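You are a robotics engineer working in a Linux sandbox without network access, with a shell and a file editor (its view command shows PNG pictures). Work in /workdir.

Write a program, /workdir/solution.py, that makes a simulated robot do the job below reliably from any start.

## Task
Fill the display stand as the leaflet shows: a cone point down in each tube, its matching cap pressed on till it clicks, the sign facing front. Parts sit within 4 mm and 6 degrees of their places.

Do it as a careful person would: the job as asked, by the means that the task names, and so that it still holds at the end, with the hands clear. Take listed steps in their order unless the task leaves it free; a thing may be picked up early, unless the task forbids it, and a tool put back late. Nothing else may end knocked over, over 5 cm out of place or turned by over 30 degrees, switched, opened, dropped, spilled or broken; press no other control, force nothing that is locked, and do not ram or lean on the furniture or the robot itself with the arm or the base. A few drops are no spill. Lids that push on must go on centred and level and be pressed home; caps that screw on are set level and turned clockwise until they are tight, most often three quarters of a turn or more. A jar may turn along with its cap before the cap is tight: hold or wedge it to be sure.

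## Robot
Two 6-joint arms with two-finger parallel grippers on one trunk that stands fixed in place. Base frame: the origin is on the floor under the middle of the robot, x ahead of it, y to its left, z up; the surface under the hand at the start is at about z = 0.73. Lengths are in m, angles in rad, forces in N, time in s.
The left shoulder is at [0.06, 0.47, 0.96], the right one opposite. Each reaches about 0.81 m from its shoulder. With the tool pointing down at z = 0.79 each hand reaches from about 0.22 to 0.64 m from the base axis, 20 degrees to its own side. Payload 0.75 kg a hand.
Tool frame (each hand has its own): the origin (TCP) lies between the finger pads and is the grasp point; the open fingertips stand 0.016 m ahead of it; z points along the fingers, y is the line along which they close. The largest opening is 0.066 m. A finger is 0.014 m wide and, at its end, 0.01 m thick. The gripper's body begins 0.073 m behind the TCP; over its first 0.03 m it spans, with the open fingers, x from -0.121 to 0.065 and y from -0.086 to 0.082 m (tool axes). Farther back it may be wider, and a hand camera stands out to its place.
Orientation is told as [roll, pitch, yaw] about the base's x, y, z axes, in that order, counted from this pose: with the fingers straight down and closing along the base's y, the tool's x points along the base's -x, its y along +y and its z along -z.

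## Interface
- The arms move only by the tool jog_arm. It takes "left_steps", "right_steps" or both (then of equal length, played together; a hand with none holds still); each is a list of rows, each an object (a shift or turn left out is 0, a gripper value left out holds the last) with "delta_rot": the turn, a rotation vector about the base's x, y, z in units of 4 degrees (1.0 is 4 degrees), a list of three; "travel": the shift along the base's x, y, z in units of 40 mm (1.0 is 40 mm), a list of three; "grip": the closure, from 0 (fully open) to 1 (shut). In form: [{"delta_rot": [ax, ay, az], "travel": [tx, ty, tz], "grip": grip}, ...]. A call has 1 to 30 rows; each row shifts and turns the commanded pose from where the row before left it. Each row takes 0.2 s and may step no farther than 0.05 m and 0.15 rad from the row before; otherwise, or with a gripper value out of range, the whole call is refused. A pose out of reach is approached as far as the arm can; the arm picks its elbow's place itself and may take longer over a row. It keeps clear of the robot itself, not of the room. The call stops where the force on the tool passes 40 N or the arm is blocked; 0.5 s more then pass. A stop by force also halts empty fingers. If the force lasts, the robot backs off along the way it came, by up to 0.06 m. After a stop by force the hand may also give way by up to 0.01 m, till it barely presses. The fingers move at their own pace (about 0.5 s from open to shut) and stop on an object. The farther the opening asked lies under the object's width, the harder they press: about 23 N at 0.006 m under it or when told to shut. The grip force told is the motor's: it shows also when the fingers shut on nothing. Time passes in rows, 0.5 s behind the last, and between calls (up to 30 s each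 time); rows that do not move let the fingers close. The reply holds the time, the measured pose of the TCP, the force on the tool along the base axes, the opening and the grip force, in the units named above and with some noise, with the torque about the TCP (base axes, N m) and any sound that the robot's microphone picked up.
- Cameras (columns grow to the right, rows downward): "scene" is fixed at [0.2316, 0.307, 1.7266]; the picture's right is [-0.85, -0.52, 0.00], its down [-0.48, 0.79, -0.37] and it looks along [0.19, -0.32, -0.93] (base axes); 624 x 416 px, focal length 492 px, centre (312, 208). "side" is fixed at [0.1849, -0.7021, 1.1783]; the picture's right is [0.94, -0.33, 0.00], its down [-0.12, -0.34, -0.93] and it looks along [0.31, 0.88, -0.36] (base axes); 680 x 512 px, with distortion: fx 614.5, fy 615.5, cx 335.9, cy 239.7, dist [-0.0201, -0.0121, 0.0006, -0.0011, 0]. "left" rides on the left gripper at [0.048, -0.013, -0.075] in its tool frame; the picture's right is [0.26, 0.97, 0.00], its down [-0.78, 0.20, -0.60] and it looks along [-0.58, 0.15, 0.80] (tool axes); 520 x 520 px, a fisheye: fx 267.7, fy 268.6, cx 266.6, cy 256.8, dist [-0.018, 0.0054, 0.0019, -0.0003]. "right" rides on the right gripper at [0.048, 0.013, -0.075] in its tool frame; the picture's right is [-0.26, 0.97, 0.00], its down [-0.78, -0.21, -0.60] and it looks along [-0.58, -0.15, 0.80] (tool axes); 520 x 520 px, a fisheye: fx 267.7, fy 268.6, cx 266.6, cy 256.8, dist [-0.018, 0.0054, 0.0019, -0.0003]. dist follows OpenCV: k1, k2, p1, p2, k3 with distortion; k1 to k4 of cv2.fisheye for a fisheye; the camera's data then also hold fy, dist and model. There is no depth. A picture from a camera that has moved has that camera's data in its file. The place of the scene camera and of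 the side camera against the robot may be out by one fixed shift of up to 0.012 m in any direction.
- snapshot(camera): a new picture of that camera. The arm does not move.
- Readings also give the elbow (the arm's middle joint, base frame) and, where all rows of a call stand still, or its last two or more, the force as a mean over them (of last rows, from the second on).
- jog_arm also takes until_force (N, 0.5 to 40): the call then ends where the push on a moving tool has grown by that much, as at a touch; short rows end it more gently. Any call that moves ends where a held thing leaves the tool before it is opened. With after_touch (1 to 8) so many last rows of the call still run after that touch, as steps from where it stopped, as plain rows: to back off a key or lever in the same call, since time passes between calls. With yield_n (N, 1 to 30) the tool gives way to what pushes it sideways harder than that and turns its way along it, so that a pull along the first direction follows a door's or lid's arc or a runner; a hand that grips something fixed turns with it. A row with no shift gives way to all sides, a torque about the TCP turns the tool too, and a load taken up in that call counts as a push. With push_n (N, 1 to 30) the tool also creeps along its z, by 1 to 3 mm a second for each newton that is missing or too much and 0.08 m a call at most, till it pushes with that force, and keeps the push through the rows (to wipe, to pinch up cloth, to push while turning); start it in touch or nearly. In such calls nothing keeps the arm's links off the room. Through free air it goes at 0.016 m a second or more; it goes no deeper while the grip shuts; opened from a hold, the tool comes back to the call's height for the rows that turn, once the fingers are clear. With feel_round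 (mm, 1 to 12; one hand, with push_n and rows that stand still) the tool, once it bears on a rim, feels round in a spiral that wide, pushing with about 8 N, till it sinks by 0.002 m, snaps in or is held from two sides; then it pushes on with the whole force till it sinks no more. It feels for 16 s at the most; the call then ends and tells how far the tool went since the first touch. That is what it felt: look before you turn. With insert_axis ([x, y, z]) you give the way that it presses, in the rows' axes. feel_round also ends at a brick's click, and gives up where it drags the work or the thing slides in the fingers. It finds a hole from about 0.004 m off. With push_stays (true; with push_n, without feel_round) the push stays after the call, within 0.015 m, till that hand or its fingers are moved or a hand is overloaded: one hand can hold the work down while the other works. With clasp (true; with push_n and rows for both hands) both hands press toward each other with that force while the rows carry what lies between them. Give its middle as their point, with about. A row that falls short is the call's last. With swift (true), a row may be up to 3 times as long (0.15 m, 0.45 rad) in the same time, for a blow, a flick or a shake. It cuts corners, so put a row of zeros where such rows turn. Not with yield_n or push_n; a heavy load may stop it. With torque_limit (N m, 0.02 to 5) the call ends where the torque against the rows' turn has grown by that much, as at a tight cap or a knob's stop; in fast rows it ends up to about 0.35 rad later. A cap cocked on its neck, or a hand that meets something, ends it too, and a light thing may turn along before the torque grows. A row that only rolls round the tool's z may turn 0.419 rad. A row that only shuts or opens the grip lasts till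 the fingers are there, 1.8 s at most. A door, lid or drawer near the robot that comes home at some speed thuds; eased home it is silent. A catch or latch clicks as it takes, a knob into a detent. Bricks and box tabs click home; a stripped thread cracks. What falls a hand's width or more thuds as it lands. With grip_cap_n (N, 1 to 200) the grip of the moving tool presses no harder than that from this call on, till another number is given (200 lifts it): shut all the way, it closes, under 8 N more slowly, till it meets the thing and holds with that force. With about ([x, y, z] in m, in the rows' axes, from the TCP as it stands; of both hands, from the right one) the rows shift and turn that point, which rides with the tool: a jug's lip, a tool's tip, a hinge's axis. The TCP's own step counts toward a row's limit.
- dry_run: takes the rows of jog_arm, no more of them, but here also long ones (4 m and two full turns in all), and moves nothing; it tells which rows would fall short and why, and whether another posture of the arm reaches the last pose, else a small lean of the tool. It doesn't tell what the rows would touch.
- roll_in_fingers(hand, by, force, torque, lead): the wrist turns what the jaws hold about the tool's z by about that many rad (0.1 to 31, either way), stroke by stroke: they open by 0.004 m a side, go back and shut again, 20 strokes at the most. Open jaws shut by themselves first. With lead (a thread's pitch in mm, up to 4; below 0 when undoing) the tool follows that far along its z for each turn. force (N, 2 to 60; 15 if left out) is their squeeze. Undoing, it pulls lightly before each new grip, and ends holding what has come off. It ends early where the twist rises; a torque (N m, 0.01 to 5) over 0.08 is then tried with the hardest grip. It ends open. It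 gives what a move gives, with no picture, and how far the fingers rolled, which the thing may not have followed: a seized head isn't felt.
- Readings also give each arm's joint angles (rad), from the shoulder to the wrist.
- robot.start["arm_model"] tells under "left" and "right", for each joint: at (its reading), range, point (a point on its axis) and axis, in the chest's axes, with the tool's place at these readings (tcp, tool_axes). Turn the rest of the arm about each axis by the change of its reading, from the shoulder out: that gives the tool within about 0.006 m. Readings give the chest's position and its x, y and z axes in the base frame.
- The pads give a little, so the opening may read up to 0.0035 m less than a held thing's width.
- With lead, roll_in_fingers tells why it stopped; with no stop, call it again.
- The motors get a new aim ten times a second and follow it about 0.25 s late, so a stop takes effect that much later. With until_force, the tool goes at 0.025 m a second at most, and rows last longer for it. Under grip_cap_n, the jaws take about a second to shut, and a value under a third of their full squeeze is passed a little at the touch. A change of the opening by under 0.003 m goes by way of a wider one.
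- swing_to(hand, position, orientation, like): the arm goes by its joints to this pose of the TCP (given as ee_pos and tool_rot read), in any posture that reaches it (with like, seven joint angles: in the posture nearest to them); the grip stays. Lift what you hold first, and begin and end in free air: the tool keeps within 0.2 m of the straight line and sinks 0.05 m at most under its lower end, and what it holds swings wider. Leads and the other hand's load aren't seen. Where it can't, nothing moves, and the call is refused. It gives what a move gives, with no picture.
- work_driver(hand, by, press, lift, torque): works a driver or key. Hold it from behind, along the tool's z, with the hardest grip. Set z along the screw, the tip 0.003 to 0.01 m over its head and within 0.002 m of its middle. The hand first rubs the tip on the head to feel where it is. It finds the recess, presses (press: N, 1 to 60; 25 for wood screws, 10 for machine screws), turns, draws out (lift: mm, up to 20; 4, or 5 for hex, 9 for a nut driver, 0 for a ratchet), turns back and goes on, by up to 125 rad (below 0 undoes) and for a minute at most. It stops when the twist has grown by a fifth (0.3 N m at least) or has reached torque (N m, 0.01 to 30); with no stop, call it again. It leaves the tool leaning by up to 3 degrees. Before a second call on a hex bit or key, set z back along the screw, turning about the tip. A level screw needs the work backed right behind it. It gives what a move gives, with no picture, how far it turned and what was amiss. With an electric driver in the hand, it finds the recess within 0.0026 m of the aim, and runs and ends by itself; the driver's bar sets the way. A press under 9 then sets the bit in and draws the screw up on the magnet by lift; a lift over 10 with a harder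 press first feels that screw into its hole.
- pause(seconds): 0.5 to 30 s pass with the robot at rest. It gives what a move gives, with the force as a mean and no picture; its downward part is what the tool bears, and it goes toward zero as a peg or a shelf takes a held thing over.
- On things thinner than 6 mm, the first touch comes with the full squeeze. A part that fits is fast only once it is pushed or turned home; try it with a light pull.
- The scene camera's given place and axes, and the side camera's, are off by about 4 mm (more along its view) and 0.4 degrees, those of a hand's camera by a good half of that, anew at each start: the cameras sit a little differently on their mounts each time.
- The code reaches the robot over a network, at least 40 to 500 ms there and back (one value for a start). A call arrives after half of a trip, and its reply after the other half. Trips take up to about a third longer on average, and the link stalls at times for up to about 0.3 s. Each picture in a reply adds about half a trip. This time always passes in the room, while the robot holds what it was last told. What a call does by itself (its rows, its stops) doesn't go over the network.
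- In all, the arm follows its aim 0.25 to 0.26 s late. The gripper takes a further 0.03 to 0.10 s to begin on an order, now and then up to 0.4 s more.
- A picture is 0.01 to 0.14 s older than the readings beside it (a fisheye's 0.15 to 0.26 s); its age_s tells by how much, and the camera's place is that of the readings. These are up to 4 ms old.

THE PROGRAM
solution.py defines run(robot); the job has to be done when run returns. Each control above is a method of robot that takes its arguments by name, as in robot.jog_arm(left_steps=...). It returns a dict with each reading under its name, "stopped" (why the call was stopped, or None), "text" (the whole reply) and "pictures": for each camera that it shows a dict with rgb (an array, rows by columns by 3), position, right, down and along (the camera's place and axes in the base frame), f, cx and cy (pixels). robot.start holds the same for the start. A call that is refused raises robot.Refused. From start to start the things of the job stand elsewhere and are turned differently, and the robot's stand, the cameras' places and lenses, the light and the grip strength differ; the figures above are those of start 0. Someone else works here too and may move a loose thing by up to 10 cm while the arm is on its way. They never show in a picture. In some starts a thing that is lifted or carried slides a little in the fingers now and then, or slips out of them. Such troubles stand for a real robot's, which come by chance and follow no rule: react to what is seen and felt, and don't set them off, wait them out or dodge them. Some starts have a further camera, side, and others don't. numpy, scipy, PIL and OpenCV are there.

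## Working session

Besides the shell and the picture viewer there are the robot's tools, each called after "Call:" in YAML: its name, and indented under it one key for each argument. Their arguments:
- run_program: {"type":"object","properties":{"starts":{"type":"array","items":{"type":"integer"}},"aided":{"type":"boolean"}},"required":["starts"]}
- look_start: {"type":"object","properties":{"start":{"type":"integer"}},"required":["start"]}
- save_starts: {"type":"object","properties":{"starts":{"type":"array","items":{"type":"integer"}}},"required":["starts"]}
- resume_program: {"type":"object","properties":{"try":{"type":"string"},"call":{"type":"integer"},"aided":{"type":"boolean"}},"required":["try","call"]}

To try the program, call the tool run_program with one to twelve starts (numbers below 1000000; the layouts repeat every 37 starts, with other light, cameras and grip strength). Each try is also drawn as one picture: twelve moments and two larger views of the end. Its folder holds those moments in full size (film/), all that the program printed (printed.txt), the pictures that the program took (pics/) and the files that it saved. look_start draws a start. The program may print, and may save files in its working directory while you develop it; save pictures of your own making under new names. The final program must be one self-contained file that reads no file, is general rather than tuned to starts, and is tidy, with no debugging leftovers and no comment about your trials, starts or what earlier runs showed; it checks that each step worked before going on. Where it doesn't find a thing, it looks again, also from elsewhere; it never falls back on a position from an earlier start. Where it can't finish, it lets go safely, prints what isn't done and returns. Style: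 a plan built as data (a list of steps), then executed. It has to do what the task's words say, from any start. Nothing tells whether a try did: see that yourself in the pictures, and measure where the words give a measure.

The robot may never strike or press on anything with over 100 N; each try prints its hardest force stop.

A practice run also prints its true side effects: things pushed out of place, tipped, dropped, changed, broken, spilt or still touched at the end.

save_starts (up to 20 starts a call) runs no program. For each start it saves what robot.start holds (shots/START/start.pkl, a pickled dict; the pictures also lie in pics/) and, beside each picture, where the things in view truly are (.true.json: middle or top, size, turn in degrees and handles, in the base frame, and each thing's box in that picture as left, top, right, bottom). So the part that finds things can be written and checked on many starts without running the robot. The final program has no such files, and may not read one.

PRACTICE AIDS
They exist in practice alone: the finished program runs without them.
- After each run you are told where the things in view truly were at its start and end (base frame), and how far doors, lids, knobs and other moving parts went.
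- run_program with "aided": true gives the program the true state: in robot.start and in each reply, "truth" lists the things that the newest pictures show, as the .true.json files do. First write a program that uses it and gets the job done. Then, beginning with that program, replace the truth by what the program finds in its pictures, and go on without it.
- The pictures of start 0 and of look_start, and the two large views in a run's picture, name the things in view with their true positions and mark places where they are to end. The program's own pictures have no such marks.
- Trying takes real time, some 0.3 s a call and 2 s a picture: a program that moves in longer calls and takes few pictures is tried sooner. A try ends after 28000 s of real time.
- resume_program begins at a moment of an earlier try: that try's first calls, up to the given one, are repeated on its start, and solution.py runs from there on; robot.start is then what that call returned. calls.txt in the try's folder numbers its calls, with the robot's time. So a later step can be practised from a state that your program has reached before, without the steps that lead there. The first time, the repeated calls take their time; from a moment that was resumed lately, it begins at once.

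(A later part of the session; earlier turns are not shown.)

```bash
cd /workdir && ls && wc -l src/*.py && cat devsol.py
```

```text
__pycache__
calib.pkl
calib2.pkl
dev.py
devsol.py
dump.py
exp.py
geomfit.py
mont.py
pics
plot.py
runs
shots
show.py
solution.py
src
start0
t1.py
t10.py
t11.py
t12.py
t13.py
t14.py
t15.py
t16.py
t17.py
t18.py
t19.py
t2.py
t20.py
t21.py
t22.py
t23.py
t24.py
t25.py
t26.py
t27.py
t28.py
t29.py
t3.py
t30.py
t31.py
t32.py
t33.py
t34.py
t35.py
t36.py
t37.py
t38.py
t39.py
t4.py
t40.py
t41.py
t42.py
t43.py
t5.py
t6.py
t7.py
t8.py
t9.py
truth.py
v
  139 src/a_geom.py
   73 src/b_kin.py
  166 src/c_edges.py
  168 src/d_shapes.py
  313 src/e_world.py
  175 src/f_find.py
  174 src/g_arm.py
  269 src/h_plan.py
  369 src/j_job.py
   44 src/tracer.py
 1890 total
import os; os.environ['OMP_NUM_THREADS']=os.environ['OPENBLAS_NUM_THREADS']='1'
import sys; sys.path.insert(0,'/workdir/src')
import tracer,cv2; cv2.setNumThreads(1)
from j_job import *
```

```bash
cd /workdir && cat src/a_geom.py src/b_kin.py src/c_edges.py
```

```text
"""Fill the display stand: tubes, cones, caps and sign, in the leaflet's order."""
import itertools
from dataclasses import dataclass, field
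from functools import cached_property, lru_cache

import cv2
import numpy as np
from scipy import ndimage, optimize
from scipy.spatial import ConvexHull
from scipy.spatial.transform import Rotation

# ---------------------------------------------------------------- geometry

UP = np.array([0.0, 0.0, 1.0])
TOOL_DOWN = np.diag([-1.0, 1.0, -1.0])


def unit(v):
    v = np.asarray(v, float)
    return v / np.maximum(np.linalg.norm(v, axis=-1, keepdims=True), 1e-12)


def wrap(a):
    return (a + np.pi) % (2 * np.pi) - np.pi


def rot(v):
    return cv2.Rodrigues(np.asarray(v, float))[0]


def rotvec(R):
    return Rotation.from_matrix(R).as_rotvec()


def pose(R=None, p=(0, 0, 0)):
    T = np.eye(4)
    if R is not None:
        T[:3, :3] = R
    T[:3, 3] = p
    return T


def flat_pose(x, y, yaw, z):
    return pose(rot([0, 0, yaw]), [x, y, z])


def yaw_of(T):
    return np.arctan2(T[1, 0], T[0, 0])


def inv(T):
    return pose(T[:3, :3].T, -T[:3, :3].T @ T[:3, 3])


def apply(T, P):
    return np.asarray(P, float) @ T[:3, :3].T + T[:3, 3]


def shifted(T, d):
    return pose(T[:3, :3], T[:3, 3] + d)


def nudged(T, v):
    """T shifted by v[:3] and turned about its own origin by v[3:], in the outer axes."""
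    return pose(rot(v[3:]) @ T[:3, :3], T[:3, 3] + v[:3])


def gap(A, B):
    """The shift and turn that take A to B."""
    return np.r_[B[:3, 3] - A[:3, 3], rotvec(B[:3, :3] @ A[:3, :3].T)]


def tool_axes(heading, tilt):
    """Fingers pointing along the heading, tilted up from straight down; the jaws close level."""
    return rot([0, 0, heading]) @ rot([0, -tilt, 0]) @ TOOL_DOWN


def nearest_rotation(M):
    U, _, Vt = np.linalg.svd(M)
    return U @ Vt


class Picture:
    """A picture with its lens; T is the camera's pose as the robot tells it."""

    def __init__(self, data):
        self.rgb = np.ascontiguousarray(data["rgb"])
        self.height, self.width = self.rgb.shape[:2]
        self.focal = np.array([data["f"], data.get("fy", data["f"])], float)
        self.centre = np.array([data["cx"], data["cy"]], float) - 0.5
        self.fisheye = data.get("model") == "fisheye"
        self.dist = np.array(data.get("dist", np.zeros(5)), float)
        axes = np.column_stack([data["right"], data["down"], data["along"]])
        self.T = pose(nearest_rotation(axes), data["position"])

    def _fisheye_radius(self, angle):
        s, k = angle * angle, self.dist
        return angle * (1 + s * (k[0] + s * (k[1] + s * (k[2] + s * k[3]))))

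    def _distort(self, xy):
        k1, k2, p1, p2, k3 = self.dist
        x, y = xy[..., 0], xy[..., 1]
        s = np.minimum(x * x + y * y, 1.5)
        g = 1 + s * (k1 + s * (k2 + s * k3))
        return np.stack([x * g + 2 * p1 * x * y + p2 * (s + 2 * x * x),
                         y * g + p1 * (s + 2 * y * y) + 2 * p2 * x * y], -1)

    def pixels(self, P):
        """Pixels of points given in the camera's axes."""
        if self.fisheye:
            r = np.maximum(np.hypot(P[..., 0], P[..., 1]), 1e-9)
            angle = np.minimum(np.arctan2(r, P[..., 2]), 1.6)
            xy = P[..., :2] * (self._fisheye_radius(angle) / r)[..., None]
        else:
            xy = self._distort(P[..., :2] / np.maximum(P[..., 2:], 1e-3))
        return xy * self.focal + self.centre

    def rays(self, px):
        """Unit rays of pixels, in the camera's axes."""
        xy = (np.asarray(px, float) - self.centre) / self.focal
        if self.fisheye:
            r = np.maximum(np.linalg.norm(xy, axis=-1), 1e-9)
            angle = r.copy()
            for _ in range(5):
                angle = angle + r - self._fisheye_radius(angle)
            return np.concatenate([xy * (np.sin(angle) / r)[..., None], np.cos(angle)[..., None]], -1)
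        plain = xy.copy()
        for _ in range(5):
            plain = plain + xy - self._distort(plain)
        return unit(np.concatenate([plain, np.ones_like(plain[..., :1])], -1))

    def project(self, camera, P):
        return self.pixels((np.asarray(P, float) - camera[:3, 3]) @ camera[:3, :3])

    def on_level(self, camera, px, z):
        """Where the rays of pixels meet the level z."""
        d = self.rays(px) @ camera[:3, :3].T
        reach = (z - camera[2, 3]) / np.minimum(d[..., 2], -1e-3)
        return camera[:3, 3] + d * reach[..., None]
from a_geom import *  # DEV

# -------------------------------------------------------------- kinematics

SIDE = {"left": -1.0, "right": 1.0}
SHOULDER = {"left": np.array([0.06, 0.47, 0.96]), "right": np.array([0.06, -0.47, 0.96])}
UPPER_ARM = np.array([0.06, 0.0, 0.3])
FOREARM = 0.3
HAND_LENGTH = 0.1997
FLANGE_TO_TOOL = np.array([[0.0, 0.0, 1.0], [0.0, 1.0, 0.0], [-1.0, 0.0, 0.0]])
JOINT_AXES = np.eye(3)[[2, 1, 1, 0, 1, 0]]
JOINT_LOW = np.array([-3.05, -1.81, -1.53, -3.05, -1.83, -3.05])
JOINT_HIGH = np.array([3.05, 1.22, 1.53, 3.05, 2.19, 3.05])
LINKS = np.array([[0, 0, 0], UPPER_ARM, [0, 0, 0], [FOREARM, 0, 0], [0, 0, 0], [HAND_LENGTH, 0, 0]])


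def joints_from_reading(hand, angles):
    s = SIDE[hand]
    return np.array([s * angles[0], angles[1], angles[3] - np.pi / 2, s * angles[4], angles[5], s * angles[6]])


def chain(hand, q):
    """Each joint's axis and place, and the tool's pose."""
    R, p = np.eye(3), SHOULDER[hand]
    axes, places = [], []
    for axis, angle, link in zip(JOINT_AXES, q, LINKS):
        axes.append(R @ axis)
        places.append(p)
        R = R @ rot(axis * angle)
        p = p + R @ link
    return np.array(axes), np.array(places), pose(R @ FLANGE_TO_TOOL, p)


def forward(hand, q):
    return chain(hand, q)[2]


def jacobian(hand, q):
    axes, places, T = chain(hand, q)
    return np.vstack([np.cross(axes, T[:3, 3] - places).T, axes.T])


def inverse(hand, T, near=None):
    """Joint angles, elbow up, for a tool pose; None where it is out of reach."""
    w = T[:3, 3] - HAND_LENGTH * T[:3, 2] - SHOULDER[hand]
    upper, far = np.linalg.norm(UPPER_ARM), np.linalg.norm(w)
    cosine = (far ** 2 - upper ** 2 - FOREARM ** 2) / (2 * upper * FOREARM)
    if abs(cosine) > 0.995:
        return None
    bend = np.arccos(cosine)
    rise = np.arctan2(w[2], np.hypot(w[0], w[1])) + np.arctan2(FOREARM * np.sin(bend), upper + FOREARM * cosine)
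    crook = np.arctan2(UPPER_ARM[2], UPPER_ARM[0])
    q = [np.arctan2(w[1], w[0]), crook - rise, bend - crook]
    M = (rot([0, 0, q[0]]) @ rot([0, q[1] + q[2], 0])).T @ T[:3, :3] @ FLANGE_TO_TOOL.T
    wrist = np.array([np.arctan2(M[1, 0], -M[2, 0]), np.arccos(np.clip(M[0, 0], -1, 1)), np.arctan2(M[0, 1], M[0, 2])])
    flipped = np.array([wrap(wrist[0] + np.pi), -wrist[1], wrap(wrist[2] + np.pi)])
    if near is not None and np.abs(flipped - near[3:]).sum() < np.abs(wrist - near[3:]).sum():
        wrist = flipped
    return np.r_[q, wrist]


def weight_torques(hand, q):
    """The torque that the links' weight puts on each joint."""
    axes, places, T = chain(hand, q)
    lumps = [(1, 0.8, 0.27 * places[1] + 0.73 * places[2]),
             (2, 0.74, 0.38 * places[2] + 0.62 * places[4]),
             (4, 0.12, apply(T, [0, 0, -0.15])),
             (5, 0.6, apply(T, [-0.024, 0, -0.09]))]
    torques = np.zeros(6)
    for last, mass, centre in lumps:
        moments = np.cross(centre - places[:last + 1], -9.81 * mass * UP)
        torques[:last + 1] += np.sum(moments * axes[:last + 1], axis=1)
    return torques
from b_kin import *  # DEV

# ------------------------------------------------- fitting outlines to pictures
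#
# An outline is an array of samples, each three vectors in a body's own axes: a point on an edge,
# the edge's direction and the way to its brighter side (zero where either side may be brighter).


def samples(points, along, bright=0.0):
    points = np.asarray(points, float)
    return np.stack([points, np.broadcast_to(along, points.shape), np.broadcast_to(bright, points.shape)], 1)


def line(a, b, bright=0.0, step=0.004):
    a, b = np.asarray(a, float), np.asarray(b, float)
    n = max(2, int(np.linalg.norm(b - a) / step))
    return samples(a + np.outer((np.arange(n) + 0.5) / n, b - a), unit(b - a), bright)


def ring(centre, radius, bright=0.0, n=20, start=0.0, sweep=2 * np.pi):
    """A level circle or arc; bright is +1 where the outside is the brighter, -1 where the inside is."""
    a = start + sweep * (np.arange(n) + 0.5) / n
    out = np.column_stack([np.cos(a), np.sin(a), np.zeros(n)])
    return samples(centre + radius * out, np.cross(UP, out), bright * out)


def flanks(eye, foot, top, r_foot, r_top, bright=0.0, step=0.004):
    """The two contour lines of a round rod, as seen from the eye."""
    foot, top = np.asarray(foot, float), np.asarray(top, float)
    axis = unit(top - foot)
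    across = (eye - foot) - axis * ((eye - foot) @ axis)
    radius_at_eye = r_foot + (r_top - r_foot) * ((eye - foot) @ axis) / np.linalg.norm(top - foot)
    cosine = radius_at_eye / max(np.linalg.norm(across), 1e-9)
    if abs(cosine) > 0.9:
        return np.zeros((0, 3, 3))
    outs = [cosine * unit(across) + s * np.sqrt(1 - cosine ** 2) * np.cross(axis, unit(across)) for s in (1, -1)]
    return np.concatenate([line(foot + r_foot * o, top + r_top * o, bright * o, step) for o in outs])


def box_edges(low, high, step=0.004, floor=True):
    """The top, upright and (with floor) bottom edges of a box."""
    corners = [(low[0], low[1]), (high[0], low[1]), (high[0], high[1]), (low[0], high[1])]
    parts = []
    for a, b in zip(corners, corners[1:] + corners[:1]):
        parts += [line((*a, high[2]), (*b, high[2]), step=step), line((*a, low[2]), (*a, high[2]), step=step)]
        if floor:
            parts.append(line((*a, low[2]), (*b, low[2]), step=2 * step))
    return np.concatenate(parts)


def moved(T, outline):
    out = outline @ T[:3, :3].T
    out[:, 0] += T[:3, 3]
    return out


def behind_box(eye, P, low, high, slack=0.0004):
    """Which points the box hides from the eye."""
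    d = P - eye
    d = np.where(np.abs(d) < 1e-9, 1e-9, d)
    a, b = (np.asarray(low) + slack - eye) / d, (np.asarray(high) - slack - eye) / d
    enter, leave = np.minimum(a, b).max(-1), np.maximum(a, b).min(-1)
    return (enter < leave) & (enter < 1) & (leave > 0)


def behind_rod(eye, P, foot, top, radius):
    """Which points a round rod with flat ends hides from the eye."""
    length = np.linalg.norm(top - foot)
    axis = (top - foot) / length
    d, e = P - eye, eye - foot
    dz, ez = d @ axis, e @ axis
    dz = np.where(np.abs(dz) < 1e-9, 1e-9, dz)
    dr, er = d - dz[..., None] * axis, e - ez * axis
    a = np.maximum(np.sum(dr * dr, -1), 1e-12)
    middle = -(dr @ er) / a
    square = middle ** 2 - (er @ er - radius ** 2) / a
    half = np.sqrt(np.maximum(square, 0))
    enter = np.maximum(middle - half, np.minimum(-ez / dz, (length - ez) / dz))
    leave = np.minimum(middle + half, np.maximum(-ez / dz, (length - ez) / dz))
    return (square > 0) & (enter < leave) & (enter < 1) & (leave > 0)


def read_at(image, px):
    """The image's values at pixels, interpolated."""
    flat = np.asarray(px, np.float32).reshape(-1, 2)
    rows = -(-len(flat) // 1024)
    grid = np.zeros((max(rows, 1) * 1024, 2), np.float32)
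    grid[:len(flat)] = flat
    values = cv2.remap(image, grid.reshape(-1, 1024, 2), None, cv2.INTER_LINEAR, borderMode=cv2.BORDER_REPLICATE)
    return values.reshape((-1,) + image.shape[2:])[:len(flat)].reshape(np.shape(px)[:-1] + image.shape[2:])


def in_frame(picture, px, margin=4):
    inside = np.all((px > margin) & (px < np.array([picture.width, picture.height]) - 1 - margin), -1)
    if picture.fisheye:
        inside &= np.linalg.norm(px - picture.centre, axis=-1) < 272 - margin
    return inside


def edge_profiles(picture, outline, reach, faint=0.04):
    """For an outline in the camera's axes: pixels, normals, offsets and how edge-like the picture is at each."""
    px = picture.pixels(outline[:, 0])
    along = unit(picture.pixels(outline[:, 0] + 1e-4 * outline[:, 1]) - px)
    normal = along[:, ::-1] * [1, -1]
    polarity = np.sign(np.sum((picture.pixels(outline[:, 0] + 1e-4 * outline[:, 2]) - px) * normal, 1))
    offsets = np.arange(-reach - 2, reach + 2.01, 0.5)
    grid = (px[:, None, None] + offsets[None, :, None, None] * normal[:, None, None]
            + np.array([-1.3, 0, 1.3])[None, None, :, None] * along[:, None, None])
    values = read_at(picture.rgb.astype(np.float32), grid).mean(2)
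    slope = 2 * ndimage.gaussian_filter1d(values, 1.3, axis=1, order=1, mode="nearest")
    steep = np.linalg.norm(slope, axis=2) / np.sqrt(3)
    steep *= (polarity[:, None] == 0) | (slope.sum(2) * polarity[:, None] > 0)
    level = ndimage.uniform_filter1d(values.mean(2), 9, axis=1) + 25
    contrast = steep / level / faint
    return px, normal, offsets, steep, contrast ** 2 / (1 + contrast ** 2)


def edge_candidates(offsets, steep, strength):
    """The subpixel offset of each profile's peaks, and their strengths (zero off the peaks)."""
    before, at, after = steep[:, :-2], steep[:, 1:-1], steep[:, 2:]
    peak = (at > before) & (at >= after)
    fine = np.clip(0.25 * (before - after) / np.minimum(before - 2 * at + after, -1e-9), -0.3, 0.3)
    weight = strength[:, 1:-1] * peak
    best = np.argsort(-weight, axis=1)[:, :5]
    return np.take_along_axis(offsets[1:-1] + fine, best, 1), np.take_along_axis(weight, best, 1)


@dataclass
class Fit:
    x: np.ndarray
    cov: np.ndarray
    hits: np.ndarray
    outline: np.ndarray

    @property  # DEV
    def share(self):  # DEV
        return float(self.hits.mean()) if len(self.hits) else 0.0  # DEV


def fit_outline(picture, select, x, prior_cov, reaches=(6, 2.5), faint=0.04, sample_noise=1.0):
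    """Adjust x, whose prior is zero with this covariance, till an outline lies on the picture's edges.

    select(x) settles which samples are in view and returns a function from x to them, in the camera's axes.
    """
    prior = np.linalg.inv(prior_cov)
    x, info, hits = np.array(x, float), prior, np.zeros(0)
    for reach in reaches:
        place = select(x)
        outline = place(x)
        if len(outline) < 4:
            return Fit(0 * x, prior_cov, np.zeros(0, bool), outline)
        px, normal, *profiles = edge_profiles(picture, outline, reach, faint)
        found, strength = edge_candidates(*profiles)
        J = np.column_stack([np.sum((picture.pixels(place(x + 1e-5 * e)[:, 0]) - px) * normal, 1) / 1e-5
                             for e in np.eye(len(x))])
        step = np.zeros(len(x))
        for spread in np.geomspace(0.6 * reach, max(0.6, 0.15 * reach), 7):
            weight = strength * np.exp(-0.5 * ((found - (J @ step)[:, None]) / spread) ** 2)
            total = weight.sum(1)
            aim = (weight * found).sum(1) / np.maximum(total, 1e-9)
            trust = total / (total + 0.25) / max(sample_noise, spread) ** 2
            info = prior + (J.T * trust) @ J
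            step = np.linalg.solve(info, (J.T * trust) @ aim - prior @ x)
        hits = ((np.abs(found - (J @ step)[:, None]) < 1.0) * strength).max(1) > 0.3
        x = x + step
    return Fit(x, np.linalg.inv(info), hits, place(x))
```

```bash
cd /workdir && cat src/d_shapes.py src/e_world.py
```

```text
from c_edges import *  # DEV

# ------------------------------------------------------------------ shapes
#
# Each shape stands on the origin of its own axes, z up; faint is the contrast at which its edges begin to count.

TABLE = 0.73


def lattice(low, high, z, step):
    """Points that cover a level rectangle."""
    xs, ys = (np.linspace(a, b, int((b - a) / step) + 2) for a, b in zip(low[:2], high[:2]))
    return np.array([(x, y, z) for x in xs for y in ys])


class Block:
    """Boxes with an outline, patches of colour to know them by, and the seats that hold parts."""

    faint = 0.04

    def __init__(self, boxes, edges, patches, seats=(), symmetry=2):
        self.boxes = np.array(boxes, float)
        self.edges, self.patches, self.symmetry = edges, patches, symmetry
        self.seats = np.array(seats, float)
        self.height = self.boxes[:, 1, 2].max()
        self.skin = np.concatenate([edges[:, 0]] + [lattice(low, high, high[2], 0.012) for low, high in self.boxes])
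        self.top_edges = edges[(np.abs(edges[:, 1, 2]) < 0.01) & (edges[:, 0, 2] > 0.01)]

    def outline(self, eye):
        return self.edges[~self.hides(eye, self.edges[:, 0], slack=0.0004, lift=0.002)]

    def hides(self, eye, P, slack=-0.001, lift=0.0):
        sunk = np.any([np.all((P > low + 1e-4) & (P < high - 1e-4), -1) for low, high in self.boxes], 0)
        P = P + lift * sunk[..., None] * UP
        return np.any([behind_box(eye, P, low, high, slack) for low, high in self.boxes], 0)


class Rod:
    """A round part, straight or tapered; rim is -1 where its ends always look brighter than what is behind them."""

    def __init__(self, height, r_foot, r_top, faint, rim=0.0):
        self.height, self.r_foot, self.r_top, self.faint, self.rim = height, r_foot, r_top, faint, rim
        self.skin = np.concatenate([ring(k * height * UP, r_foot + k * (r_top - r_foot), n=10)[:, 0]
                                    for k in np.linspace(0, 1, int(height / 0.008) + 2)])

    def outline(self, eye):
        top, toward = self.height * UP, np.arctan2(eye[1], eye[0])
        parts = [flanks(eye, 0 * UP, top, self.r_foot, self.r_top, step=self.height / 24 + 0.001)]
        for centre, radius, whole in ((top, self.r_top, eye[2] > self.height), (0 * UP, self.r_foot, eye[2] < 0)):
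            if whole:
                parts.append(ring(centre, radius, n=24))
            elif np.hypot(eye[0], eye[1]) > 1.2 * radius:
                parts.append(ring(centre, radius, self.rim, n=10, start=toward - 1.3, sweep=2.6))
        return np.concatenate(parts)

    def hides(self, eye, P):
        return behind_rod(eye, P, 0 * UP, self.height * UP, max(self.r_foot, self.r_top) + 0.001)


class Leaflet:
    """An A3 sheet that leans back on its easel, facing -y, with the origin under its plan of the stand."""

    lean, symmetry, height, faint = 0.5, 1, 0.266, 0.04

    def __init__(self):
        corners = self.on_sheet([(-0.064, 0.0105), (0.064, 0.0105), (0.064, 0.117), (-0.064, 0.117)])
        rim = self.on_sheet([(-0.334, 0.297), (-0.334, 0), (0.086, 0), (0.086, 0.297)])
        middle = corners.mean(0)
        panel = [line(a, b, unit((a + b) / 2 - middle)) for a, b in zip(corners, np.roll(corners, 1, 0))]
        self.edges = np.concatenate(panel + [line(a, b, step=0.01) for a, b in zip(rim, rim[1:])])
        self.top_edges = np.concatenate([panel[0][::3], panel[1], panel[2][::3], panel[3]])
        self.dots = self.on_sheet([(u, v) for v in (0.052, 0.095) for u in (-0.039, 0, 0.039)])
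        self.patches = [("dark", self.on_sheet([(u, v) for u in np.linspace(-0.056, 0.056, 7) for v in (0.032, 0.074)])),
                        ("paper", self.on_sheet([(u, v) for u in (-0.072, 0.074) for v in (0.032, 0.074)]))]
        self.skin = self.on_sheet(lattice((-0.334, 0), (0.086, 0.297), 0, 0.015)[:, :2])

    def on_sheet(self, uv):
        return np.asarray(uv) @ [[1, 0, 0], [0, np.sin(self.lean), np.cos(self.lean)]] + 0.005 * UP

    def outline(self, eye):
        return self.edges

    def hides(self, eye, P):
        R = rot([-self.lean, 0, 0])
        return behind_box(eye @ R, P @ R, (-0.334, -0.003, 0), (0.086, 0.003, 0.302), -0.002)


def stand_shape():
    """Three tiers, lowest at the front (-y): a slot for the sign, then two rows of holes."""
    half = 0.075
    profile = [(-0.06, 0), (-0.06, 0.016), (-0.036, 0.016), (-0.036, 0.036),
               (0.012, 0.036), (0.012, 0.056), (0.06, 0.056), (0.06, 0)]
    holes = np.array([(x, y, z) for y, z in ((-0.012, 0.036), (0.036, 0.056)) for x in (-0.046, 0, 0.046)])
    edges = [line((-half, *profile[k]), (half, *profile[k])) for k in (1, 3, 5, 6)]
    edges += [line((x, *a), (x, *b)) for x in (-half, half) for a, b in zip(profile, profile[1:])]
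    edges += [ring(hole - 0.0016 * UP, 0.0101, bright=1) for hole in holes]
    boxes = [((-half, y, 0), (half, 0.06, z)) for y, z in profile[1:6:2]]
    between = np.concatenate([holes + [x, 0, 0] for x in (-0.02, 0.02)] + [holes[:3] * [1.4, 0, 0] + [0, -0.048, 0.016]])
    return Block(boxes, np.concatenate(edges), [("green", between)], holes - 0.0278 * UP, symmetry=1)


def rack_shape(half, height, colour, seats, hole=0.0):
    low, high = np.array([-half[0], -half[1], 0]), np.array([half[0], half[1], height])
    rims = [ring(np.array([x, y, height]), hole, n=12) for x, y, _ in seats if hole]
    return Block([(low, high)], np.concatenate([box_edges(low, high)] + rims),
                 [(colour, lattice(low + 0.007, high - 0.007, height, 0.04))], seats)


def sign_shape():
    low, high = (-0.045, -0.0015, 0), (0.045, 0.0015, 0.042)
    return Block([(low, high)], box_edges(low, high, step=0.003), [])


STAND = stand_shape()
TUBE_RACK = rack_shape((0.072, 0.048), 0.0305, "slate",
                       [(x, y, 0.006) for y in (-0.023, 0.023) for x in (-0.046, 0, 0.046)], hole=0.01)
CONE_RACK = rack_shape((0.0417, 0.0712), 0.034, "brown",
                       [(x, y, 0.008) for y in (-0.045, 0, 0.045) for x in (-0.019, 0.019)])
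SIGN_HOLDER = rack_shape((0.055, 0.025), 0.0148, "brown", [(0, 0, 0.006)])
SIGN = sign_shape()
LEAFLET = Leaflet()
TUBE = Rod(0.117, 0.0095, 0.0095, faint=0.015, rim=-1)
CONE = Rod(0.109, 0.0033, 0.0067, faint=0.025)
CAP = Rod(0.015, 0.0118, 0.0118, faint=0.025)
for _n in "STAND TUBE_RACK CONE_RACK SIGN_HOLDER SIGN LEAFLET TUBE CONE CAP".split(): globals()[_n].tag = _n  # DEV
Block.__reduce__ = Rod.__reduce__ = Leaflet.__reduce__ = lambda self: self.tag  # DEV

# The hand, in the tool's axes. The fingers lie a little off the tool's axis, toward the camera.

FINGER_X = 0.0038
FINGER_END = 0.016
PINCH = np.array([FINGER_X, 0.0, 0.008])
FULL_OPENING = 0.066
CAMERA_MOUNT = {"left": pose(rot([-0.544, -0.4185, 1.264]), [0.0477, -0.0127, -0.0755]),
                "right": pose(rot([-0.448, -0.5825, 1.759]), [0.0477, 0.0127, -0.0755])}
HAND_BALLS = np.array([(0, 0, -0.01, 0.025), (0, 0, -0.05, 0.045), (0, 0.04, -0.11, 0.06), (0, -0.04, -0.11, 0.06),
                       (0.05, 0, -0.09, 0.035), (-0.085, 0, -0.12, 0.05), (0, 0, -0.17, 0.045)])


def frustum(*sections):
    """The corners of rectangles (x0, x1, y0, y1, z)."""
    return np.array([(x, y, z) for x0, x1, y0, y1, z in sections for x in (x0, x1) for y in (y0, y1)])


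def hand_hulls(opening):
    """Convex pieces of the hand, the fingers' first."""
    finger = [frustum((-0.0048, 0.0048, 0, 0.002, FINGER_END), (-0.0253, 0.017, 0.0056, 0.027, -0.04)),
              frustum((-0.028, 0.02, 0.005, 0.026, -0.04), (-0.028, 0.025, 0.006, 0.028, -0.05),
                      (-0.028, 0.024, 0.008, 0.032, -0.075))]
    hulls = [(piece + [FINGER_X, opening / 2, 0]) * [1, s, 1] for piece in finger for s in (1, -1)]
    return hulls + [frustum((-0.034, 0.034, -0.078, 0.078, -0.074), (-0.04, 0.04, -0.078, 0.078, -0.16)),
                    frustum((0.03, 0.066, -0.035, 0.035, -0.072), (0.03, 0.066, -0.035, 0.035, -0.1)),
                    frustum((-0.121, -0.04, -0.026, 0.026, -0.095), (-0.121, -0.04, -0.026, 0.026, -0.15)),
                    frustum((-0.03, 0.03, -0.03, 0.03, -0.16), (-0.03, 0.03, -0.03, 0.03, -0.225))]


def finger_outline(eye, opening):
    """The edges of the fingertips that stand out against the table."""
    edges = []
    for s in (1, -1):
        def at(x, y, z):
            return FINGER_X + x, s * (opening / 2 + y), z
        out = np.array([0.0, s, 0.0])
        edges.append(line(at(0.0048, 0.0019, FINGER_END), at(0.0104, 0.0143, -0.012), out, 0.002))
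        if s * eye[1] < opening / 2 - 0.003:
            edges.append(line(at(-0.0048, -0.0001, FINGER_END), at(-0.0253, 0.0056, -0.04), -out, 0.0025))
            edges.append(line(at(-0.004, -0.0001, FINGER_END), at(0.004, -0.0001, FINGER_END), -out, 0.0015))
    return np.concatenate(edges)
from d_shapes import *  # DEV

# ------------------------------------------------------ what is known of the room
#
# One Gaussian state holds the errors of both arms' readings and of every body's place.
# Each outline that is fitted to a picture narrows it.


class Body:
    """A thing whose pose is told in its parent's axes (None: the room's). It has no place till it is put."""

    def __init__(self, world, name, shape, colour=None):
        self.world, self.name, self.shape, self.colour = world, name, shape, colour
        self.slot = world.allot(np.ones(6))
        self.parent = self.local = self.pivot = None
        self.not_at = []
        world.things.append(self)

    def put(self, parent, local, doubt, pivot=(0, 0, 0)):
        """Give the body a place, in doubt by shifts along its own axes and turns about the pivot."""
        self.parent, self.local, self.pivot = parent, local, np.array(pivot, float)
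        self.world.reset(self.slot, np.maximum(doubt, 1e-5))

    def lose(self):
        self.parent = self.local = None

    @property
    def known(self):
        return self.local is not None and (not isinstance(self.parent, Body) or self.parent.known)

    def local_pose(self, x=None):
        error = (self.world.x if x is None else x)[self.slot]
        R = rot(error[3:])
        return self.local @ pose(R, error[:3] + self.pivot - R @ self.pivot)

    def pose(self, x=None):
        return self.local_pose(x) if self.parent is None else self.parent.pose(x) @ self.local_pose(x)

    def slots(self):
        return self.slot if self.parent is None else np.r_[self.slot, self.parent.slots()]

    @property
    def foot(self):
        return self.pose()[:3, 3]

    @property
    def top(self):
        return apply(self.pose(), self.shape.height * UP)


class Hand:
    """Where a tool and its camera truly are, given the joints' readings."""

    def __init__(self, world, side):
        self.world, self.side = world, side
        self.offsets = world.allot([0.012, 0.015, 0.015, 0.05, 0.05, 0.05])
        self.sag = world.allot([0.002] * 4)
        self.base = world.allot([0.002, 0.002, 0.003, 0.008, 0.008, 0.001])
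        self.mount = world.allot([0.002] * 3 + [0.003] * 3)
        self.stray_doubt = np.array([0.0006] * 3 + [0.002] * 3)
        self.stray = world.allot(self.stray_doubt)
        self.q, self.torques, self.opening, self.seen_at = np.zeros(6), np.zeros(6), FULL_OPENING, np.eye(4)

    def read(self, q):
        self.q, self.torques = q, weight_torques(self.side, q)

    def pose(self, x=None, q=None):
        x = self.world.x if x is None else x
        q, torques = (self.q, self.torques) if q is None else (q, weight_torques(self.side, q))
        q = q + x[self.offsets]
        q[1:5] += x[self.sag] * torques[1:5]
        T = shifted(forward(self.side, q), -SHOULDER[self.side])
        T = shifted(pose(rot(x[self.base][3:]), x[self.base][:3]) @ T, SHOULDER[self.side])
        return nudged(T, x[self.stray])

    def slots(self):
        return np.r_[self.offsets, self.sag, self.base, self.stray]

    def balls(self):
        """The centres and radii of balls that roughly cover the arm."""
        places = chain(self.side, self.q)[1]
        links = np.concatenate([np.linspace(places[1], places[2], 9), np.linspace(places[2], places[4], 9)])
        return np.r_[links, apply(self.pose(), HAND_BALLS[:, :3])], np.r_[[0.045] * 18, HAND_BALLS[:, 3]]

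    def lens(self, x=None):
        return nudged(CAMERA_MOUNT[self.side], (self.world.x if x is None else x)[self.mount])

    def joints_for(self, T, near=None):
        """The readings at which the tool truly has this pose; None where it is out of reach."""
        q = inverse(self.side, T, near)
        for _ in range(3):
            if q is not None:
                q = inverse(self.side, T @ inv(self.pose(q=q)) @ forward(self.side, q), near)
        return q

    def wander(self):
        """What the model leaves unexplained holds only near the pose at which it was seen."""
        T = forward(self.side, self.q)
        way = gap(self.seen_at, T)
        kept = 0.97 * np.exp(-np.linalg.norm(way[:3]) / 0.15 - np.linalg.norm(way[3:]) / 0.8)
        self.world.fade(self.stray, kept, self.stray_doubt)
        self.seen_at = T


class View:
    """A picture from a camera that is fixed in the room, whose place is in doubt by the state's slot."""

    def __init__(self, world, picture, slot):
        self.world, self.picture, self.slot = world, picture, slot
        self.mask = np.zeros((picture.height, picture.width), np.uint8)
        self.mask_arms(world.hands.values())

    def camera(self, x=None):
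        return nudged(self.picture.T, (self.world.x if x is None else x)[self.slot])

    def slots(self):
        return self.slot

    def mask_arms(self, hands):
        back = inv(self.camera())
        for hand in hands:
            centres, radii = hand.balls()
            centres = apply(back, centres)
            for centre, radius, px in zip(centres, radii, self.picture.pixels(centres)):
                if centre[2] > 0.02:
                    size = self.picture.focal[0] * radius / np.linalg.norm(centre)
                    cv2.circle(self.mask, (int(px[0]), int(px[1])), int(size) + 2, 1, -1)

    def clear(self, P):
        """Which points of the room are in the picture and not behind the robot."""
        px = self.picture.project(self.camera(), P)
        return in_frame(self.picture, px) & (read_at(self.mask, px) == 0)

    @cached_property
    def tones(self):
        """The logarithms of the picture's colours, counted from the grey of the table."""
        tones = np.log(cv2.GaussianBlur(self.picture.rgb.astype(np.float32), (0, 0), 0.6) + 4)
        table = lattice((0.22, -0.4), (0.7, 0.5), TABLE, 0.01)
        table = table[self.clear(table)]
        if len(table) < 50:
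            return tones - np.median(tones)
        found = read_at(tones, self.picture.project(self.camera(), table))
        light = found.mean(1)
        return tones - np.median(found[light >= np.percentile(light, 40)], 0)

    def tones_at(self, P):
        return read_at(self.tones, self.picture.project(self.camera(), P))


class HandView(View):
    """A picture from a hand's camera."""

    def __init__(self, hand, picture):
        self.world, self.hand, self.picture = hand.world, hand, picture
        self.mask = np.zeros((picture.height, picture.width), np.uint8)
        for hull in hand_hulls(hand.opening)[:4]:
            between = np.linspace(0, 1, 5)[:, None, None, None]
            cloud = (hull[:, None] * between + hull[None] * (1 - between)).reshape(-1, 3)
            cv2.fillConvexPoly(self.mask, cv2.convexHull(picture.project(hand.lens(), cloud).astype(np.int32)), 1)
        self.mask[465:] = 1
        self.mask = cv2.dilate(self.mask, np.ones((5, 5)))
        self.mask_arms(other for other in self.world.hands.values() if other is not hand)

    def camera(self, x=None):
        return self.hand.pose(x) @ self.hand.lens(x)

    def slots(self):
        return np.r_[self.hand.slots(), self.hand.mount]


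@dataclass
class Sighting:
    """A fitted outline, and the state that would follow from it."""
    x: np.ndarray
    P: np.ndarray
    hits: np.ndarray
    points: np.ndarray
    surprise: float
    outline: np.ndarray  # DEV

    @property
    def share(self):
        return float(self.hits.mean()) if len(self.hits) else 0.0

    @property
    def quality(self):
        """The share of the outline that was found, with the foot counting for half."""
        foot = self.hits[self.points[:, 2] < 0.002]
        return (self.share + foot.mean()) / 2 if len(foot) > 3 else self.share


class World:
    def __init__(self):
        self.x, self.P = np.zeros(0), np.zeros((0, 0))
        self.things = []
        self.hands = {side: Hand(self, side) for side in SIDE}

    @property
    def bodies(self):
        return [body for body in self.things if body.known]

    def allot(self, doubt):
        slot = len(self.x) + np.arange(len(doubt))
        self.x, self.P = np.pad(self.x, (0, len(doubt))), np.pad(self.P, (0, len(doubt)))
        self.reset(slot, doubt)
        return slot

    def fade(self, slot, kept, doubt):
        self.x[slot] *= kept
        self.P[slot] *= kept
        self.P[:, slot] *= kept
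        self.P[slot, slot] += (1 - kept ** 2) * np.square(doubt)

    def reset(self, slot, doubt):
        self.fade(slot, 0.0, doubt)

    def loosen(self, body, doubt):
        self.P[body.slot, body.slot] += np.square(doubt)

    def accept(self, sighting):
        self.x, self.P = sighting.x, sighting.P

    def hidden(self, eye, P, but=()):
        """Which points lie behind a body."""
        out = np.zeros(P.shape[:-1], bool)
        for body in self.bodies:
            if body not in but:
                back = inv(body.pose())
                out |= body.shape.hides(apply(back, eye), apply(back, P))
        return out

    def linearise(self, relation, slots):
        """The covariance of a pose that depends on the state, and the state's best answer to a change in it."""
        slots, T = np.unique(slots), relation(self.x)
        H = np.zeros((6, len(self.x)))
        for k in slots:
            x = self.x.copy()
            x[k] += 1e-6
            moved_T = relation(x)
            turn = moved_T[:3, :3] @ T[:3, :3].T
            H[:, k] = np.r_[moved_T[:3, 3] - T[:3, 3], turn[2, 1], turn[0, 2], turn[1, 0]] / 1e-6
        cov = H @ self.P @ H.T + 1e-11 * np.eye(6)
        return cov, np.linalg.solve(cov, H @ self.P).T

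    def pin(self, view, body, doubt):
        """Tie a body's place on the table to where a view shows it, so that it shares the camera's error."""
        camera = view.camera()
        cov, gain = self.linearise(lambda x: camera @ inv(view.camera(x)) @ body.pose(x), np.r_[view.slots(), body.slot])
        info = np.diag(np.array([1 / doubt[0], 1 / doubt[0], 0, 0, 0, 1 / doubt[1]]) ** 2)
        self.P -= gain @ (cov - np.linalg.inv(np.linalg.inv(cov) + info)) @ gain.T

    def fit(self, picture, relation, slots, outline_at, faint, sample_noise=1.0):
        """Fit an outline, whose pose in the camera's axes is relation(state)."""
        cov, gain = self.linearise(relation, slots)

        def select(y):
            outline = outline_at(self.x + gain @ y)
            return lambda z: moved(relation(self.x + gain @ z), outline)

        fits = [fit_outline(picture, select, y, cov, (5, 2.5), faint, sample_noise)
                for y in first_guesses(picture, select, cov, faint)]
        best = max(fits, key=lambda f: f.hits.sum() - 0.5 * f.x @ np.linalg.solve(cov, f.x))
        x, P = self.x + gain @ best.x, self.P - gain @ (cov - best.cov) @ gain.T
        surprise = float(np.sqrt(best.x @ np.linalg.solve(cov, best.x)))
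        return Sighting(x, P, best.hits, apply(inv(relation(x)), best.outline[:, 0]), surprise, best.outline)  # DEV
        return Sighting(x, P, best.hits, apply(inv(relation(x)), best.outline[:, 0]), surprise)

    def sight(self, view, body):
        """Fit a body's outline to a view. Cones show through the tubes, and tubes round the cones."""
        through = [b for b in self.things if {b.shape, body.shape} == {TUBE, CONE}]

        def outline_at(x):
            T, camera = body.pose(x), view.camera(x)
            outline = body.shape.outline(apply(inv(T), camera[:3, 3]))
            P = apply(view.camera() @ inv(camera) @ T, outline[:, 0])
            hidden = self.hidden(camera[:3, 3], apply(T, outline[:, 0]), but=(body, *through))
            return outline[view.clear(P) & ~hidden]

        return self.fit(view.picture, lambda x: inv(view.camera(x)) @ body.pose(x),
                        np.r_[view.slots(), body.slots()], outline_at, body.shape.faint)

    def sight_fingers(self, view):
        hand = view.hand
        outline = finger_outline(hand.lens()[:3, 3], hand.opening)
        return self.fit(view.picture, lambda x: inv(hand.lens(x)), hand.mount, lambda x: outline, 0.1, 0.7)


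def first_guesses(picture, select, cov, faint, count=3):
    """Where the doubt spans many pixels, search it on a grid and return the likeliest starts for a fit."""
    place = select(np.zeros(6))
    outline = place(np.zeros(6))
    if len(outline) < 4:
        return [np.zeros(6)]
    thin = slice(None, None, 1 + len(outline) // 120)
    px = picture.pixels(outline[thin, 0])
    normal = unit(picture.pixels(outline[thin, 0] + 1e-4 * outline[thin, 1]) - px)[:, ::-1] * [1, -1]
    root = np.linalg.cholesky(cov)
    J = np.stack([(picture.pixels(place(1e-3 * c)[thin, 0]) - px) / 1e-3 for c in root.T], -1)
    _, spans, ways = np.linalg.svd(np.einsum("ni,nik->nk", normal, J) / np.sqrt(len(px)), full_matrices=False)
    wide = int(min(np.sum(spans > 1.2), 3))
    if wide == 0:
        return [np.zeros(6)]
    step = max(1.5, (np.prod(7 * spans[:wide]) / 20000) ** (1 / wide))
    axes = [np.arange(-int(3.5 * s / step), int(3.5 * s / step) + 1) * step / s for s in spans[:wide]]
    grid = np.stack(np.meshgrid(*axes, indexing="ij"), -1)
    soft = cv2.GaussianBlur(np.log(picture.rgb.astype(np.float32) + 25), (0, 0), 0.6 * step + 0.4)
    at = px + np.einsum("nik,...k->...ni", J @ ways[:wide].T, grid)
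    across = step * normal
    contrast = np.square(read_at(soft, at + across) - read_at(soft, at - across)).mean(-1) / (4 * faint) ** 2
    score = 0.4 * (contrast / (1 + contrast)).sum(-1) - 0.5 * np.square(grid).sum(-1)
    peaks = np.argwhere(score == ndimage.maximum_filter(score, 3))
    peaks = peaks[np.argsort(-score[tuple(peaks.T)])[:count]]
    return [root @ ways[:wide].T @ grid[tuple(k)] for k in peaks]
```

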